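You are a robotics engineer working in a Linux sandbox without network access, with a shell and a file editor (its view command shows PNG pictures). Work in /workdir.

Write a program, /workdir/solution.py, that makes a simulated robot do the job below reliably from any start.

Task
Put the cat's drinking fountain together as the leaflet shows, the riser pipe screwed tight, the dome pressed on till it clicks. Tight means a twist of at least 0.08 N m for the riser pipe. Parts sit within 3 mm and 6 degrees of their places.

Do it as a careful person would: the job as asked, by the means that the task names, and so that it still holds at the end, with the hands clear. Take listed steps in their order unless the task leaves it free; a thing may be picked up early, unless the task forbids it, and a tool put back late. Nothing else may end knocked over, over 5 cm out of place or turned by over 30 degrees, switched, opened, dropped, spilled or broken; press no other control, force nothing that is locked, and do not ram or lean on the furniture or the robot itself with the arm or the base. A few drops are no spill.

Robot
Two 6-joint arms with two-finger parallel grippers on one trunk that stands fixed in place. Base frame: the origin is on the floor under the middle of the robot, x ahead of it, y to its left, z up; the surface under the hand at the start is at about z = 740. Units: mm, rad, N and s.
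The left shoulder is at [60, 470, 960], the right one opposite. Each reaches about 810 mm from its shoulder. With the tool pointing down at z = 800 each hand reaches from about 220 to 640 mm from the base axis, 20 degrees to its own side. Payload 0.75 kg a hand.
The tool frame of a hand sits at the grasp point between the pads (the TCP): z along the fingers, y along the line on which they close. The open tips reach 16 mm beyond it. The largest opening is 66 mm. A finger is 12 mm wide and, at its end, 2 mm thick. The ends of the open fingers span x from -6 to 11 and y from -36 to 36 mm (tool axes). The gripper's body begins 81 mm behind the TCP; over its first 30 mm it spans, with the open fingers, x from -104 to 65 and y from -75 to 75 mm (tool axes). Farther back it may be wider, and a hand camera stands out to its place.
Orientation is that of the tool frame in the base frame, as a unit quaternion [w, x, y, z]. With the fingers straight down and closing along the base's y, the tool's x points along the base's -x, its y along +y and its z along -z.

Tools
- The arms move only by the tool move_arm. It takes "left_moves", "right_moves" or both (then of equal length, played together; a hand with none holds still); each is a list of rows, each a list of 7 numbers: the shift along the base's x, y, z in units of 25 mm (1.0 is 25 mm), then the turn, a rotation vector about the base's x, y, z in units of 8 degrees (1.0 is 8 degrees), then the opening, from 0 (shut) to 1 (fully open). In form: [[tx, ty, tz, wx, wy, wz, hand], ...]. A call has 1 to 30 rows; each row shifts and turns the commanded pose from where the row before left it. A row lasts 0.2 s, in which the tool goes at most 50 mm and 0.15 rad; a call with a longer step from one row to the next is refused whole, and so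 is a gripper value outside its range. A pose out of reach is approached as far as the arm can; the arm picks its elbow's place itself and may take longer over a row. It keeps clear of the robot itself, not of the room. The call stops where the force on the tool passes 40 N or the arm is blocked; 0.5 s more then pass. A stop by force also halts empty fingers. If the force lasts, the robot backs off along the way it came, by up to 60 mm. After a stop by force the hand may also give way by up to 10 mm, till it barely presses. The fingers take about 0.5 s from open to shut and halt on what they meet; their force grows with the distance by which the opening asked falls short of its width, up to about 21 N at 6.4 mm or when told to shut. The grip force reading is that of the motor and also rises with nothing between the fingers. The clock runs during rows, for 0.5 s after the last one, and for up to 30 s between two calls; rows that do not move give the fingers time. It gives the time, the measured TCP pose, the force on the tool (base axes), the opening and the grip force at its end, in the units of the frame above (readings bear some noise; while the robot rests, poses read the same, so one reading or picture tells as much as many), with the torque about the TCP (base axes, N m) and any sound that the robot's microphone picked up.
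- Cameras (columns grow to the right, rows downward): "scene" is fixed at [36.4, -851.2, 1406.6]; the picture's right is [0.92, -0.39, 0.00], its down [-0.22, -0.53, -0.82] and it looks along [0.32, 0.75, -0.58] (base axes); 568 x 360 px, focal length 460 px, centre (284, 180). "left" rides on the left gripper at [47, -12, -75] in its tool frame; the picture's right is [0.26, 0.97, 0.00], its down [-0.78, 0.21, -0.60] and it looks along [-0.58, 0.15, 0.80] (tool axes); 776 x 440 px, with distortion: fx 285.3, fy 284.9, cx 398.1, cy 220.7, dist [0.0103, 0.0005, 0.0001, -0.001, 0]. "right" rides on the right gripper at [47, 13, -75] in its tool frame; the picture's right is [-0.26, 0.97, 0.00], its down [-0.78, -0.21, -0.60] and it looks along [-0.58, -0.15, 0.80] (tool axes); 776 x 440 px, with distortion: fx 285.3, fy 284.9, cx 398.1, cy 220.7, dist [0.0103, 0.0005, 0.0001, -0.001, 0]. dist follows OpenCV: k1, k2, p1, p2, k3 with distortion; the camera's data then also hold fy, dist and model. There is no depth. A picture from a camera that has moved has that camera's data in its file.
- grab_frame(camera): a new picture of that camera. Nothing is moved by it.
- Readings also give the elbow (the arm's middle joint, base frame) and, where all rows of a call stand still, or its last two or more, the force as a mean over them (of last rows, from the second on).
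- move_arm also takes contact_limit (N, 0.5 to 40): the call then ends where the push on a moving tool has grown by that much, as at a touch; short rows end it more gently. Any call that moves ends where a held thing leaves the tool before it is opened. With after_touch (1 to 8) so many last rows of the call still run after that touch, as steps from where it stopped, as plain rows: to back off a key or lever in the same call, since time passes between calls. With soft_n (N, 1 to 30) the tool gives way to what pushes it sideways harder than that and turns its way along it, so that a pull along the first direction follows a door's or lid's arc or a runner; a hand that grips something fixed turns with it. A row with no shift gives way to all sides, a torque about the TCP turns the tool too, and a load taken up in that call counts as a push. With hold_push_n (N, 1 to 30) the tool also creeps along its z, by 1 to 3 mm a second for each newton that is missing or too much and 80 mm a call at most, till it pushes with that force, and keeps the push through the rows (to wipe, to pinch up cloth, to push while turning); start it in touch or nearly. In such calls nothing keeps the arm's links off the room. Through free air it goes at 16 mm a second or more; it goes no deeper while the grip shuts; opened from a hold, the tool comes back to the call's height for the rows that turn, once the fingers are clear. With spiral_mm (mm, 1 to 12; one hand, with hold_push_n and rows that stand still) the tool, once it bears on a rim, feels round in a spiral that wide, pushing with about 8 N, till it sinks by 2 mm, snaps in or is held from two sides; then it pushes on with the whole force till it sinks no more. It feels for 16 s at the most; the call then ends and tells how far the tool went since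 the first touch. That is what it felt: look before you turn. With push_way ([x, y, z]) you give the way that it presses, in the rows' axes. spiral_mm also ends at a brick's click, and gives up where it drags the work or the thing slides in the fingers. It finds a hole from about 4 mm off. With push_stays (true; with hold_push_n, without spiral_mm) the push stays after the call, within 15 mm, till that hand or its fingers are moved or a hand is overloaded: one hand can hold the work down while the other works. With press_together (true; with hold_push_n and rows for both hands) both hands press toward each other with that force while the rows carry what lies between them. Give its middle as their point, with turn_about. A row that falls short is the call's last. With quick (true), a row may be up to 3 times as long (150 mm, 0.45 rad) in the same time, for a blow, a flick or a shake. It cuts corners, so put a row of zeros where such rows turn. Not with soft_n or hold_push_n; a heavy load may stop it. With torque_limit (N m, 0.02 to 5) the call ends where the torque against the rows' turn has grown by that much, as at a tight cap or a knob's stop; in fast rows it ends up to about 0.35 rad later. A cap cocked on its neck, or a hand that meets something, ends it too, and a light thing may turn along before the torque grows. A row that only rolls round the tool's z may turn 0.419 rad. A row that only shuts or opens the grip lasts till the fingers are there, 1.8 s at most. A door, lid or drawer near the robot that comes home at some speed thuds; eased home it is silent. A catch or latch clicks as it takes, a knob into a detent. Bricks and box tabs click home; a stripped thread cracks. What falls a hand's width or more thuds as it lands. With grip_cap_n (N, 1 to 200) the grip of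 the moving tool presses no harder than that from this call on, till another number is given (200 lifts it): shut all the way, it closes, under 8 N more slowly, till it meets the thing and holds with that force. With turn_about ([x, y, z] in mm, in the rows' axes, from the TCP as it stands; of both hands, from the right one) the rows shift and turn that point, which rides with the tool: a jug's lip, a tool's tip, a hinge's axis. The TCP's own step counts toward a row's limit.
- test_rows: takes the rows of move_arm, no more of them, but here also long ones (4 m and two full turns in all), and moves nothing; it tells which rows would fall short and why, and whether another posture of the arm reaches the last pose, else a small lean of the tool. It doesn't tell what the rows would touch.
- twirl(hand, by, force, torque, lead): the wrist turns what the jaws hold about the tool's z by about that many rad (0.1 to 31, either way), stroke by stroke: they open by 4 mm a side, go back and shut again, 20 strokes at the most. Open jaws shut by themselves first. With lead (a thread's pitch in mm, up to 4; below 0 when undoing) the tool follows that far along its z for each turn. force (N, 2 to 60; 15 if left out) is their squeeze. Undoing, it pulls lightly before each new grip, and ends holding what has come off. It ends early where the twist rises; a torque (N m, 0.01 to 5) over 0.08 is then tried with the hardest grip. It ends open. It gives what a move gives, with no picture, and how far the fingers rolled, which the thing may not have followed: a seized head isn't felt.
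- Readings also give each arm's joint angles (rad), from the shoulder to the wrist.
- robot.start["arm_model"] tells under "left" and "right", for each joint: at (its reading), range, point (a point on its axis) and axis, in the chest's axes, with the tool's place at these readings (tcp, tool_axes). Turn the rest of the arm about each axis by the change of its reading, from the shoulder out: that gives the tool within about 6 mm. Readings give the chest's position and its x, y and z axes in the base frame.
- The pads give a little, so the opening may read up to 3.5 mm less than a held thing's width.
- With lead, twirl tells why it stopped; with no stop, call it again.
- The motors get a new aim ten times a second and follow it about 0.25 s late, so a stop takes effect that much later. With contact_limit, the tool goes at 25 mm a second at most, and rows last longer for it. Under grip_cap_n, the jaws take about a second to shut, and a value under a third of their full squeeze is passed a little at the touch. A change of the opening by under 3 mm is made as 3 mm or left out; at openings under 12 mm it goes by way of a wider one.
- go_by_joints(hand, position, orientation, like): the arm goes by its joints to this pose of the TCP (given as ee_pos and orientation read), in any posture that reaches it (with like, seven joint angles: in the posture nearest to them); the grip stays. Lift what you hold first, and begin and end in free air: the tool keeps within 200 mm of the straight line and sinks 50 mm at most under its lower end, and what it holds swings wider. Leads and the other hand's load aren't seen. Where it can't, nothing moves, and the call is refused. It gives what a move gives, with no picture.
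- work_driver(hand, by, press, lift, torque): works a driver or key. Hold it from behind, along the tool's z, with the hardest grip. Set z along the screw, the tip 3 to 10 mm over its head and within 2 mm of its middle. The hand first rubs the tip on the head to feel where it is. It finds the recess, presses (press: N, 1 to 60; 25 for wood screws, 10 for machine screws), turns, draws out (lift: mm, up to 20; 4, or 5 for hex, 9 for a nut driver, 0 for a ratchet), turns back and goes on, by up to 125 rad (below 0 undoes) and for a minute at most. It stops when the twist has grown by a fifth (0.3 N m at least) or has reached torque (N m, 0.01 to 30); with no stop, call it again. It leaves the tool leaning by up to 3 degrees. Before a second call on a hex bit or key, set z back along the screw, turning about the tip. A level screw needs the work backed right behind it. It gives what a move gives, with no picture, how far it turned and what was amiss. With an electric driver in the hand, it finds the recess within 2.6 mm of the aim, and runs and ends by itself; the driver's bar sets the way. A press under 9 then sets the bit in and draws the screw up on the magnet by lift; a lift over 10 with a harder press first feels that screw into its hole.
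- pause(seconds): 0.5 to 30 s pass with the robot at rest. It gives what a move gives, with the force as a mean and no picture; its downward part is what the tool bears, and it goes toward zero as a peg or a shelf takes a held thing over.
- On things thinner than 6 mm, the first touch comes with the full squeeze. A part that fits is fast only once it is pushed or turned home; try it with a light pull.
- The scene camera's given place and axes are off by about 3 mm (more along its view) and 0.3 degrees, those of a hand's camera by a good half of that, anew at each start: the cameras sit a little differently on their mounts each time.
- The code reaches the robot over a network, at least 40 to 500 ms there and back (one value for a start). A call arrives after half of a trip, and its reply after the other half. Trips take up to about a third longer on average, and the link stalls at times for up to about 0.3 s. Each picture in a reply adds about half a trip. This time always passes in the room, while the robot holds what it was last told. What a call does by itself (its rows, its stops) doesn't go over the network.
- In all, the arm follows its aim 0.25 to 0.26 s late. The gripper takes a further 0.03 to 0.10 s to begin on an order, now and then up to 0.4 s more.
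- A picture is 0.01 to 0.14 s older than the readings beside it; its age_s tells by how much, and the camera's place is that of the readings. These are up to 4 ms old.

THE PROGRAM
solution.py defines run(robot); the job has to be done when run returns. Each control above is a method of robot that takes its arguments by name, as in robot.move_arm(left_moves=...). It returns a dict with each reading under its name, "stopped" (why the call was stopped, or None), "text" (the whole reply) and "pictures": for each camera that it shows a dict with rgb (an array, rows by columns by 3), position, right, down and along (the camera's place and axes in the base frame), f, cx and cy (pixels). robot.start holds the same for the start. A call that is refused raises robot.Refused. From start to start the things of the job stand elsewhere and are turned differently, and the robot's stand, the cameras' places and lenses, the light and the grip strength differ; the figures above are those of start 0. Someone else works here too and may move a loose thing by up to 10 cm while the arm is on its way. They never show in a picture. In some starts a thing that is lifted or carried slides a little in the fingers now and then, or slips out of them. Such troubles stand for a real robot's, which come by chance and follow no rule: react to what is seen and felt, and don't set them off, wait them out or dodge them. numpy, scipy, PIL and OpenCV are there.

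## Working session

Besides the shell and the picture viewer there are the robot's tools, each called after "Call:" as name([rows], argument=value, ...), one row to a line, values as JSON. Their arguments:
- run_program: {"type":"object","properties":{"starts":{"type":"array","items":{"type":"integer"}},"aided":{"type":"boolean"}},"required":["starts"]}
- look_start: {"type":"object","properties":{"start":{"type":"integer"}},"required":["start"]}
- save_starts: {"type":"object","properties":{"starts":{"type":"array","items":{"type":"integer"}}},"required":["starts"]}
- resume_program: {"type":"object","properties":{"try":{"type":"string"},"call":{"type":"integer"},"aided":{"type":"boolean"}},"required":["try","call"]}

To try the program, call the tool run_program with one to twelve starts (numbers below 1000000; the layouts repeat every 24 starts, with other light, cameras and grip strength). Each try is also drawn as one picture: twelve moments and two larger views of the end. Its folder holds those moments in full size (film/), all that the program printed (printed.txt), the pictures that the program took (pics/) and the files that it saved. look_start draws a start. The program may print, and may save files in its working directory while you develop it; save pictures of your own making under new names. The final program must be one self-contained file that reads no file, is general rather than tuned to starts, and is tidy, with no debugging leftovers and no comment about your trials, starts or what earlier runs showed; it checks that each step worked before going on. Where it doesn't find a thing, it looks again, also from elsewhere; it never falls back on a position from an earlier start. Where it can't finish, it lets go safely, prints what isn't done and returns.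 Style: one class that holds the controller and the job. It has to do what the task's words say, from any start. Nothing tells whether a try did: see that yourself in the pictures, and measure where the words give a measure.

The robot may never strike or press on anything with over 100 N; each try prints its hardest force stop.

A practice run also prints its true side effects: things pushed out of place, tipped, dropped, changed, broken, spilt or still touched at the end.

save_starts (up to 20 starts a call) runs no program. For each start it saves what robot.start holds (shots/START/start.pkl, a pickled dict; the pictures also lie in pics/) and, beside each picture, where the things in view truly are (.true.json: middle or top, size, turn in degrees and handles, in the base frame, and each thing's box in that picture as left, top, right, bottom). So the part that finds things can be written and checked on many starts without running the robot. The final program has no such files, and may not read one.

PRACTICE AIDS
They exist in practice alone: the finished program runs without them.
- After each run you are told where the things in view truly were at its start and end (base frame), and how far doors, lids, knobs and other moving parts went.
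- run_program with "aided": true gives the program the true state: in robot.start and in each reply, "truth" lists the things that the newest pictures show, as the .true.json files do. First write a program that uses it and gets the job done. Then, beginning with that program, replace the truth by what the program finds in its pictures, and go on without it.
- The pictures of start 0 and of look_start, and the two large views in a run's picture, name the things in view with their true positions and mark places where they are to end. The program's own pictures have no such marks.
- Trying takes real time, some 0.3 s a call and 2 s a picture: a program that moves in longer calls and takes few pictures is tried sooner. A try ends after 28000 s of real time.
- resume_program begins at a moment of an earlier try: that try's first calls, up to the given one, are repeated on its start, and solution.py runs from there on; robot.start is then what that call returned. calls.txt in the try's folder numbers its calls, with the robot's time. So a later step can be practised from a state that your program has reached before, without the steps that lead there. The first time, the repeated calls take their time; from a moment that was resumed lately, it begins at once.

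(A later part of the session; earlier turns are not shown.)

```bash
cd /workdir; ls; wc -l src/*.py; cat build.py; cat dev.py
```

```text
ba.py
ba2.py
base_ex.py
build.py
data.py
dev.py
dev1.py
e1.py
kin.py
mo.py
mont.py
off.py
old
par.json
pics
runs
shapes.py
shots
solution.py
src
start0
summ.py
summ.txt
t1.py
t10.py
t11.py
t2.py
t3.py
t4.py
t5.py
t6.py
t7.py
t8.py
t9.py
tr.pkl
tt.py
util.py
vis.py
  175 src/a_geometry.py
  144 src/b_shapes.py
  246 src/c_vision.py
  310 src/k_class.py
  119 src/m_motion.py
  150 src/p_job.py
  246 src/q_parts.py
    9 src/z_run.py
 1399 total
import glob,sys,argparse
a=argparse.ArgumentParser(); a.add_argument('-r',nargs=2); a.add_argument('-s'); a.add_argument('-e'); a.add_argument('-v',action='store_true'); a.add_argument('-f',action='store_true'); a=a.parse_args()
src=''.join(open(f).read() for f in sorted(glob.glob('/workdir/src/*.py')))
if not a.f:
    res=(glob.glob(f'/workdir/runs/{a.r[0]}*/state_{a.r[1]}.pkl')[0],int(a.r[1])) if a.r else None
    src+=f'\nRESUME={res!r}; STOP={a.s!r}; VERBOSE={a.v}; EXP={a.e!r}\n'+open('/workdir/dev.py').read()+(open(a.e).read() if a.e else '')
compile(src,'s','exec'); open('/workdir/solution.py','w').write(src)

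# ------------------------------------------------------------------------------------ development only
import pickle, time, traceback, os
np.set_printoptions(precision=1, suppress=True, linewidth=200)
NAMES={'fountain basin':'basin','water pump':'pump','foam block':'foam','filter deck':'deck','carbon filter':'filter','drinking dish':'dish','spacer':'spacer','cascade saucer':'saucer','riser pipe':'pipe','bubbler dome':'dome'}
def tw(t): return np.r_[t[:3], np.degrees(t[3:])]
def overlay(f, view, sc=1):
    im=cv2.resize(view.rgb.astype(np.uint8),None,fx=sc,fy=sc,interpolation=cv2.INTER_CUBIC); view.pose=f.camera(view.hand)
    for n in f.things:
        if not f.known(n): continue
        s,T=f.things[n].shape,f.where(n)
        P,_,m,w,_=find_edges(view,s,T,f.screens([n]),2.5); uv=project(view,transform(inverse(view.pose)@T,P))
        for u,mm,ww in zip(uv,m,w): cv2.circle(im,tuple(np.round(((u+.5)*sc-.5)*8).astype(int)),7,(0,255,0) if ww>.2 and np.linalg.norm(u-mm)<1.2 else (255,0,0),-1,cv2.LINE_AA,3)
    return im
class Tap:
    def __init__(s, robot, n=0): s.r=robot; s.start=robot.start; s.n=n; s.log=[]; s.Refused=robot.Refused; s.truth=None; s.before=None
    def __getattr__(s, name):
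        def call(**k):
            if s.before: s.before()
            r=getattr(s.r,name)(**k); s.n+=1
            e=dict(r); e['pictures']={c:{a:b for a,b in p.items() if a!='rgb'} for c,p in r.get('pictures',{}).items()}
            s.log.append((s.n,name,k,e))
            if name=='grab_frame' and 'truth' in r: s.truth=r['truth']
            extra=[l for l in r.get('text','').split('\n') if l and not l.startswith(('stops so far','left_','right_','left joints','right joints','chest','clock','truth'))]
            if name!='grab_frame' and (extra or r.get('stopped')): print(f'   [{s.n}] {name}',r.get('stopped'),extra)
            return r
        return call
class Dev(Fountain):
    pending=None; last=None; quiet=False
    def flush(s):
        if s.pending:
            n,v=s.pending; s.pending=None; os.makedirs('ov',exist_ok=True); im=overlay(s,v)
            cv2.putText(im,str(n),(5,430),0,.7,(255,255,0),2); cv2.imwrite(f'ov/{n:03d}.jpg',im[...,::-1],[1,92])
    def take_view(s,hand,picture=None):
        v=super().take_view(hand,picture); s.pending=s.robot.n,v; os.makedirs('st',exist_ok=True); s.dump(f'st/{s.robot.n:03d}.pkl'); return v
    def dump(s,fn):
        d={k:v for k,v in s.__dict__.items() if k not in('robot','pending','last','reply','quiet')}
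        d['things']={n:Record(**{k:v for k,v in t.__dict__.items() if k not in('shape','task')}) for n,t in s.things.items()}
        pickle.dump(d,open(fn,'wb'))
    def match(s,*a,**k): s.last=super().match(*a,**k); return s.last
    def match_things(s,view,names,starts=None,shapes=None):
        r=super().match_things(view,names,starts,shapes); r.names=list(names)
        if VERBOSE and starts is None: print('        try',[(n,c.count,round(float(c.share),2)) for n,c in zip(names,r.scores)],round(r.surprise))
        elif VERBOSE and r.scores[0].share>.5: print('        cand',names,r.poses[0][:2,3],r.scores[0].count,round(float(r.scores[0].share),2),round(r.surprise),round(s.shown(view,names[0])[1],2))
        return r
    def absorb(s,view,r):
        if not s.quiet: print(f'   [{s.robot.n}] {view.hand} saw',' '.join(f'{n}:{c.count}/{c.share:.2f}' for n,c in zip(getattr(r,'names',['f','f']),r.scores)),'S',round(r.surprise),'cam',tw(difference(r.camera,view.pose)))
        super().absorb(view,r)
    def sight(s,hand,name):
        ok=super().sight(hand,name)
        if not ok: print(f'   [{s.robot.n}] NOT SEEN',name)
        return ok
    def drive(s,hand,path,*a,**k):
        ok=super().drive(hand,path,*a,**k); arm=s.arms[hand]
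        if not s.quiet: print(f'   [{s.robot.n}] {hand} at',s.tool(hand)[:3,3],'miss',tw(difference(forward(hand,arm.q),forward(hand,path[-1]))),'gap',arm.gap,'F',s.reply[hand+'_contact_force'],'t',s.reply['clock'],'' if ok else 'STOPPED'); return ok
    def grip(s,hand,opening,*a,**k):
        super().grip(hand,opening,*a,**k); print(f'   [{s.robot.n}] {hand} grip',opening,'gap',s.arms[hand].gap,s.reply[hand+'_grip_force'])
    def offset_from_seat(s,name):
        m=super().offset_from_seat(name)
        if not s.quiet: print(f'      {name} off seat',tw(m))
        return m
    def plan_grip(s,name):
        w=super().plan_grip(name); print('   plan',name,w.hand,'cost',round(w.cost),'lean',round(np.pi-tilt_of(w.grip),2),'seat',w.seat[:3,3],round(yaw_of(w.seat),2),'room',round(s.room(s.where(name)@w.grip,w.opening,[name]),1),round(s.room(s.where(s.things[name].task.on)@w.seat@w.grip,s.things[name].task.width+6,[name]),1)); return w
    def tuck(s,hand,name,gate,attempt): print('    tuck',name,gate.height,attempt); return super().tuck(hand,name,gate,attempt)
    def press(s,hand,name): s.checkpoint('press'); return super().press(hand,name)
    def twist(s,*a):
        q=s.quiet; s.quiet=True; t=super().twist(*a); s.quiet=q; print(f'      [{s.robot.n}] twist',np.round(a[2][-1],2),round(t,3)); return t
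    def compare(s):
        for n in ORDER[:len(s.done)+1][-3:]:
            ts=[t for t in s.robot.truth or [] if NAMES.get(t['name'])==n.split()[0]]
            if s.known(n) and ts:
                T=s.where(n); t=min(ts,key=lambda t:np.hypot(*(T[:2,3]-t['centre'][:2])))
                if np.hypot(*(T[:2,3]-t['centre'][:2]))<60: print('      truth',n,t['centre'],t['foot_top_z'],t['yaw'],t['tilt'],'err',T[:3,3]-[*t['centre'][:2],t['foot_top_z'][0]],round((np.degrees(yaw_of(T))-t['yaw']+90)%180-90,1))
    def checkpoint(s,tag):
        s.flush(); s.compare(); print(f'=== {tag} at call {s.robot.n}, t {s.reply["clock"]}')
        s.dump(f'state_{s.robot.n}.pkl')
    def draw_basin_near(s): s.checkpoint('basin'); super().draw_basin_near()
    def put(s,hand,name):
        s.checkpoint('put '+name)
        if STOP=='put '+name: raise SystemExit
        if EXP: return experiment(s,hand,name)
        return super().put(hand,name)
    def install(s,name):
        s.checkpoint(name)
        if name==STOP: raise SystemExit
        super().install(name)
def run(robot):
    if RESUME:
        f=Dev.__new__(Dev); f.__dict__.update(pickle.load(open(RESUME[0],'rb'))); f.robot=Tap(robot,RESUME[1]); f.reply=robot.start; f.clicked=False
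        if f.known('pump') and f.things['pump'].parent and not f.done: f.done=['basin']
        for n,t in f.things.items(): t.shape=SHAPES[n.split()[0]]; t.task=TASKS.get(n.split()[0])
    else: f=Dev(Tap(robot))
    f.robot.before=f.flush
    try: f.work()
    except SystemExit: pass
    except Exception: traceback.print_exc(file=__import__('sys').stdout)
    f.checkpoint('end')
    for a in f.arms.values(): print(a.error*np.r_[[1000]*12,1,1,1,[1000]*3,1,1,1,[1000]*3],(a.lead*1000).T.ravel())
    st=dict(robot.start); st['pictures']={c:{a:b for a,b in p.items() if a!='rgb'} for c,p in st.get('pictures',{}).items()}
    pickle.dump((st,f.robot.log),open('log.pkl','wb'))
```

```bash
cd /workdir; cat src/a_geometry.py src/b_shapes.py
```

```text
"""Assembles the cat's drinking fountain with two soft arms and their hand cameras.

The arms' readings are off by millimetres and degrees, so the program keeps one Gaussian belief over
the arms' errors and the parts' poses and corrects it with every picture, by fitting outlines of the parts.
"""
import re
from itertools import product, takewhile
from types import SimpleNamespace as Record

import cv2
import numpy as np
from scipy.spatial import ConvexHull
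from scipy.spatial.transform import Rotation

HANDS = ('left', 'right')
SIDE = {'left': 1, 'right': -1}
TABLE = 740.
FULL_OPENING = 66.
TIP = 16.


# ---------------------------------------------------------------------------------------------- poses

def rot(vector):
    return Rotation.from_rotvec(vector).as_matrix()


def rotvec(matrix):
    return Rotation.from_matrix(matrix).as_rotvec()


def rot_y(a):
    return np.array([[np.cos(a), 0, np.sin(a)], [0, 1, 0], [-np.sin(a), 0, np.cos(a)]])


def rot_z(a):
    return np.array([[np.cos(a), -np.sin(a), 0], [np.sin(a), np.cos(a), 0], [0, 0, 1]])


def pose(position=(0, 0, 0), rotation=np.eye(3)):
    T = np.eye(4)
    T[:3, :3], T[:3, 3] = rotation, position
    return T


def upright(x, y, z, yaw=0.):
    return pose((x, y, z), rot_z(yaw))


def pointing_down(position, yaw=0., lean=0.):
    """A tool pose whose camera looks along yaw; lean swings the fingers that way."""
    return pose(position, rot_z(yaw) @ rot_y(np.pi - lean))


def inverse(T):
    return pose(-T[:3, :3].T @ T[:3, 3], T[:3, :3].T)


def transform(T, points):
    return np.asarray(points, float) @ T[:3, :3].T + T[:3, 3]


def nudged(T, twist):
    """T shifted, and turned about its own origin."""
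    return pose(T[:3, 3] + twist[:3], rot(twist[3:]) @ T[:3, :3])


def difference(A, B):
    """The twist that takes B to A."""
    return np.r_[A[:3, 3] - B[:3, 3], rotvec(A[:3, :3] @ B[:3, :3].T)]


def between(A, B, step):
    """Poses from A on to B, at most a step apart."""
    twist = difference(B, A)
    count = int(np.linalg.norm(twist * [1, 1, 1, 100, 100, 100]) / step) + 1
    return [nudged(A, twist * k / count) for k in range(1, count + 1)]


def raised(T, height):
    return pose((0, 0, height)) @ T


def yaw_of(T):
    return np.arctan2(T[1, 0], T[0, 0])


def tilt_of(T):
    return np.arccos(np.clip(T[2, 2], -1, 1))


def carry_over(lever):
    """Maps a twist to the same motion told at a point that far away."""
    x, y, z = lever
    M = np.eye(6)
    M[:3, 3:] = [[0, z, -y], [-z, 0, x], [y, -x, 0]]
    return M


def in_axes(T):
    return np.kron(np.eye(2), T[:3, :3])


# ----------------------------------------------------------------------------------------------- arms

UPPER_ARM, FOREARM, HAND = np.array([59.55, 0, 300.]), 300., 199.8
JOINT_SIGNS = {'left': np.array([-1, 1, 1, -1, 1, -1.]), 'right': np.ones(6)}
JOINT_LOW = np.array([-2.9, -1.7, .62, -1.5, .3, -2.9])
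JOINT_HIGH = np.array([2.9, 1.15, 2.7, 1.5, 2.1, 2.9])
SAG = np.array([0, 2.3, 1.8, 7, 7, 0]) / 1000               # rad per N m of weight
COMPLIANCE = np.array([9, 9.5, 10, 7, 25, 73]) / 1000       # rad per N m in the force readings
SLACK = np.array([4.5, 12, 9, 2.7, 2.4, 6.5]) / 1000        # lead of the command at which a joint slips
SCATTER = np.array([2.5, 3, 5, 3, 4, 4]) / 1000             # how far from its aim a joint comes to rest
BASE_FRONT, BASE_TOP = 180., 835.
HAND_CORNERS = np.array([(x, y * side, z) for side in (1, -1) for x, y, z in (
    (-6, 36, 16), (11, 36, 16), (-30, 52, -25), (24, 52, -25), (-35, 59, -45), (28, 59, -45), (65, 35, -60))])
USUAL_LOAD = np.array([0, 7.5, 3.8, 0, 0, 0])


def shoulder(hand):
    return np.array([60., 470. * SIDE[hand], 960.])


def chain(hand, q):
    """The tool's pose, the joints' axes and a point on each axis."""
    R1 = rot_z(q[0])
    R2 = R1 @ rot_y(q[1])
    R3 = R2 @ rot_y(q[2])
    R4 = R3 @ rot_z(q[3])
    R5 = R4 @ rot_y(q[4])
    elbow = shoulder(hand) + R2 @ UPPER_ARM
    wrist = elbow + R3[:, 2] * FOREARM
    axes = np.array([R1[:, 2], R1[:, 1], R2[:, 1], R3[:, 2], R4[:, 1], R5[:, 2]])
    points = np.array([shoulder(hand), shoulder(hand), elbow, wrist, wrist, wrist])
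    return pose(wrist + R5[:, 2] * HAND, R5 @ rot_z(q[5])), axes, points


def forward(hand, q):
    return chain(hand, q)[0]


def jacobian(hand, q):
    T, axes, points = chain(hand, q)
    return np.vstack([np.cross(axes, T[:3, 3] - points).T, axes.T])


def solve_joints(hand, T):
    """Joint angles with the elbow up; out of reach, the arm is stretched toward the pose."""
    d = T[:3, 3] - T[:3, 2] * HAND - shoulder(hand)
    upper, crook = np.linalg.norm(UPPER_ARM), np.arctan2(UPPER_ARM[0], UPPER_ARM[2])
    bend = np.arccos(np.clip((d @ d - upper ** 2 - FOREARM ** 2) / (2 * upper * FOREARM), -1, 1))
    waist = np.arctan2(d[1], d[0])
    pitch = np.arctan2(np.hypot(*d[:2]), d[2]) - np.arctan2(FOREARM * np.sin(bend), upper + FOREARM * np.cos(bend))
    M = (rot_z(waist) @ rot_y(pitch + bend)).T @ T[:3, :3]
    return np.array([waist, pitch - crook, bend + crook,
                     np.arctan2(M[1, 2], M[0, 2]), tilt_of(M), np.arctan2(M[2, 1], -M[2, 0])])


def within_reach(hand, T, reach=580.):
    """The pose, drawn level toward the shoulder as far as need be."""
    d = T[:3, 3] - T[:3, 2] * HAND - shoulder(hand)
    share = min(1, np.sqrt(reach ** 2 - d[2] ** 2) / np.hypot(*d[:2]))
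    return pose((*(share - 1) * d[:2], 0)) @ T


def weight_torque(hand, q, load=0.):
    """What the weights of the arm and of a load in kg put on each joint, in N m."""
    T, axes, points = chain(hand, q)
    masses = ((.8, .3 * points[0] + .7 * points[2], 2), (.85, .45 * points[2] + .55 * points[3], 4),
              (.9, transform(T, (-10, 0, 85 - HAND)), 6), (load, T[:3, 3], 6))
    torque = np.zeros(6)
    for mass, centre, carriers in masses:
        lever = centre - points
        torque += .0098 * mass * (lever[:, 0] * axes[:, 1] - lever[:, 1] * axes[:, 0]) * (np.arange(6) < carriers)
    return torque


# ---------------------------------------------------------------------------------------------- parts

def ring(radius, z, count=40):
    a = np.arange(count) * 2 * np.pi / count
    return np.c_[radius * np.cos(a), radius * np.sin(a), np.full(count, z)]


def frame(length, width, z, radius=0., x=0., y=0.):
    """A level rectangle with rounded corners."""
    corners = []
    for k, (sx, sy) in enumerate(((1, 1), (-1, 1), (-1, -1), (1, -1))):
        for a in (k + np.linspace(0, 1, 5 if radius else 1)) * np.pi / 2:
            corners.append((x + sx * (length / 2 - radius) + radius * np.cos(a),
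                            y + sy * (width / 2 - radius) + radius * np.sin(a), z))
    return np.array(corners)


def block(length, width, low, high, radius=0., x=0., y=0.):
    return np.vstack([frame(length, width, z, radius, x, y) for z in (low, high)])


def walls(length, width, low, high, thickness, x=0.):
    """Four walls round a rectangle."""
    return ([block(thickness, width, low, high, x=x + s * (length + thickness) / 2) for s in (1, -1)]
            + [block(length, thickness, low, high, x=x, y=s * (width + thickness) / 2) for s in (1, -1)])


def soft_block(length, width, height, radius):
    """A block with all its edges rounded."""
    return np.vstack([block(length - 2 * inset, width - 2 * inset, rise, height - rise, radius - inset + .01)
                      for inset, rise in radius * np.array([(0, 1), (.3, .3), (1, 0)])])


def turned(*profile, count=40):
    return np.vstack([ring(radius, z, count) for radius, z in profile])


def rod(radius, low, high, count=40):
    return turned((radius, low), (radius, high), count=count)


def curve(points, channel, contrast, role='edge', trust=1., signed=True):
    """A closed edge, the 'hull' of the points, or their hull where it is the 'skyline' of the whole part.

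    The contrast is the least step in the channel from outside to inside."""
    return Record(points=points, channel=channel, sign=signed * np.sign(contrast), contrast=abs(contrast), role=role, trust=trust)


def glints(*edges, role='edge'):
    """Edges of bright steel, whose sides may be lighter or darker."""
    return [curve(points, 'light', 3, role, signed=False) for points in edges]


def make_shape(curves, solids, mark=None, dots=(), bore=None, is_round=False, plain=None):
    """A mark is the blob that gives a part away: channel, sign, height, radius and how far off its middle may be.

    The plain curves, if given, are those by which it is first known."""
    corners = np.vstack(solids)
    return Record(curves=curves, plain=plain or curves, mark=mark, dots=np.reshape(dots, (-1, 3)), bore=bore, is_round=is_round,
                  solids=[np.unique(ConvexHull(s).equations.round(3), axis=0) for s in solids],
                  low=corners.min(0), high=corners.max(0), radius=np.hypot(*corners.T[:2]).max())


def make_shapes():
    """The parts as they lie, with z = 0 at the foot."""
    both = (1, -1)
    pump, stud = soft_block(44, 36, 32.4, 2.7), turned((4.8, 32), (4.8, 40), (4.3, 41))
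    foam, carbon = soft_block(16, 34, 30, 2.2), soft_block(45, 90, 15, 2.2)
    spigot = turned((5.7, 80), (5.7, 94.3), (5, 95))
    dome = turned((19.8, 0), *[(.3 + 19.5 * np.cos(a), 12.4 + 9.6 * np.sin(a)) for a in np.linspace(0, np.pi / 2, 7)])
    return {
        'basin': make_shape(
            [curve(np.vstack([block(200, 150, 6, 62, 12.5), frame(188, 138, 0, 6.5)]), 'blue', 3, 'hull', .15),
             curve(frame(45.1, 37.1, 16), 'red', -8), curve(frame(93, 43, 16), 'red', 8),
             *[curve(frame(17.1, 35.1, 16, x=34.55 * s), 'red', -8) for s in both]],
            [block(2.5, 140, 0, 62, x=98.7 * s) for s in both] + [block(190, 2.5, 0, 62, y=73.7 * s) for s in both]
            + [block(8, 110, 0, 42, x=94 * s) for s in both], mark=('blue', 1, 30, 60, 90)),
        'pump': make_shape([curve(pump, 'light', -2.5, 'skyline'), curve(stud, 'light', 12, 'hull')],
                           [pump, rod(4.8, 32, 41, 16)], mark=('light', 1, 37, 5, 8)),
        'foam': make_shape([curve(foam, 'yellow', 5, 'hull')], [foam], mark=('yellow', 1, 17, 14, 14)),
        'pipe': make_shape(
            [curve(rod(8, 0, 83.8), 'orange', 5, 'skyline'), curve(spigot, 'orange', 6, 'skyline'),
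             curve(ring(2.7, 95), 'red', -9)],
            [rod(8, 0, 83.8, 20), rod(5.7, 80, 95, 20)], mark=('orange', 1, 55, 10, 30), is_round=True),
        'deck': make_shape(
            [curve(frame(189, 139, 4.6, 8), 'red', 12), curve(ring(8.5, 17), 'light', -12), curve(ring(14.9, 17), 'light', 4),
             *[curve(frame(46.4, 91.2, 8.8, x=55 * s), 'light', -3) for s in both]],
            [block(189, 139, 0, 4.6, 8), rod(14.9, 0, 17, 20), *[wall for s in both for wall in walls(46.4, 91.2, 0, 8.8, 2.5, 55 * s)]],
            mark=('white', 1, 5, 55, 60), bore=(8.5, 0, 17),
            dots=[(55 * s + 9.68 * (i - 1.5), 10.34 * (j - 3.5), 4.6) for s in both for i in range(4) for j in range(8)]),
        'filter': make_shape(
            [curve(carbon, 'green', 3.5, 'hull'), *[curve(frame(34.4, 37.1, 15, y=21.2 * s), 'green', -5) for s in both]],
            [carbon], mark=('green', 1, 10, 28, 35)),
        'dish': make_shape(
            glints(frame(200.2, 150.2, 16.2), frame(195.7, 145.7, 16.2), frame(184.3, 134.2, 9.1), ring(8.65, 26), ring(14.8, 26)),
            [block(192, 142, 0, 9), rod(14.8, 0, 26, 20), *walls(195.7, 145.7, 6, 16.2, 2.2)],
            mark=('light', -1, 26, 8, 8), bore=(8.5, 0, 26), dots=[(78 * s, 15 * (j - 3), 9.1) for s in both for j in range(7)],
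            plain=[curve(frame(200, 150, 16.2), 'light', 6), curve(ring(8.5, 26), 'light', -10), curve(ring(14.7, 26), 'light', 2.5)]),
        'spacer': make_shape(
            glints(rod(13.7, 0, 22), role='hull') + glints(ring(13.7, 22), ring(8.7, 22), ring(9, 0)),
            [rod(13.7, 0, 22, 20)], mark=('light', -1, 22, 7, 8), bore=(9, 0, 22), is_round=True,
            plain=[curve(rod(13.5, 0, 22), 'light', 3, 'hull'), curve(ring(8.5, 22), 'light', -11)]),
        'saucer': make_shape(
            [curve(rod(41.8, 7.9, 9), 'teal', 6, 'hull'), curve(ring(8.4, 18), 'teal', -5), curve(ring(13.4, 18), 'light', 3.5)],
            [rod(41.8, 2, 5, 20), rod(13.4, 0, 18, 20)], mark=('teal', 1, 9, 36, 25), bore=(8.4, 0, 18), is_round=True),
        'dome': make_shape([curve(dome, 'teal', 4, 'hull'), curve(ring(2.1, 22), 'light', -6)],
                           [turned((19.8, 0), (19.8, 12.4), (14, 19.2), (4, 22), count=16)],
                           mark=('teal', 1, 13, 18, 14), is_round=True),
        'socket': make_shape([], [rod(13, 0, 15, 12)], is_round=True),
        'tray': make_shape([curve(frame(300, 260, 11, 12), 'light', -4, trust=.01)], [block(300, 260, 0, 4)]),
    }


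def make_finger(side):
    """A finger in the tool's axes, with the origin on its pad."""
    blade = np.array([(8.8, 0, 16.3), (-1.2, 0, 16.3), (8.8, 1.6, 16.3), (-1.2, 1.6, 16.3), (-24.6, 5.9, -54), (-24.6, 26, -54),
                      (20.5, 4.4, -39.6), (20.5, 24, -39.6), (-24, 7, -64), (18, 8, -64), (-24, 26, -64), (18, 26, -64)])
    root = np.array([(x, y, z) for y in (6, 27) for x, z in
                     ((20, -37), (26, -41), (28.5, -48), (26, -55), (19, -59), (10, -80), (-22, -80), (0, -40))])
    blade, root = blade * [1, side, 1], root * [1, side, 1]
    return make_shape([curve(blade, 'light', -8, 'skyline')], [blade, root])


def finger_skin(opening):
    """Points all over both fingers, in the tool's axes."""
    points = []
    for depth in np.arange(0, 96, 4.):
        low, high = max(-1.2 - depth / 3, -25), 28.5 if depth > 52 else 8.8 + .21 * depth
        points += [(x, side * (opening / 2 + y), TIP - depth) for x in np.linspace(low, high, 7)
                   for y in np.linspace(0, min(1.6 + .4 * depth, 26), 3) for side in (1, -1)]
    return np.array(points)


def distance_to(shape, T, points):
    """About how near the points come to a shape."""
    points = transform(inverse(T), points)
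    return min((points @ planes[:, :3].T + planes[:, 3]).max(1).min() for planes in shape.solids)


BASIN_RIM = np.vstack([(1 - s) * frame(200, 150, 3, 12) + s * np.roll(frame(200, 150, 3, 12), 1, 0) for s in np.arange(10) / 10])
SHAPES = make_shapes()
FINGERS = {side: make_finger(side) for side in (1, -1)}
```

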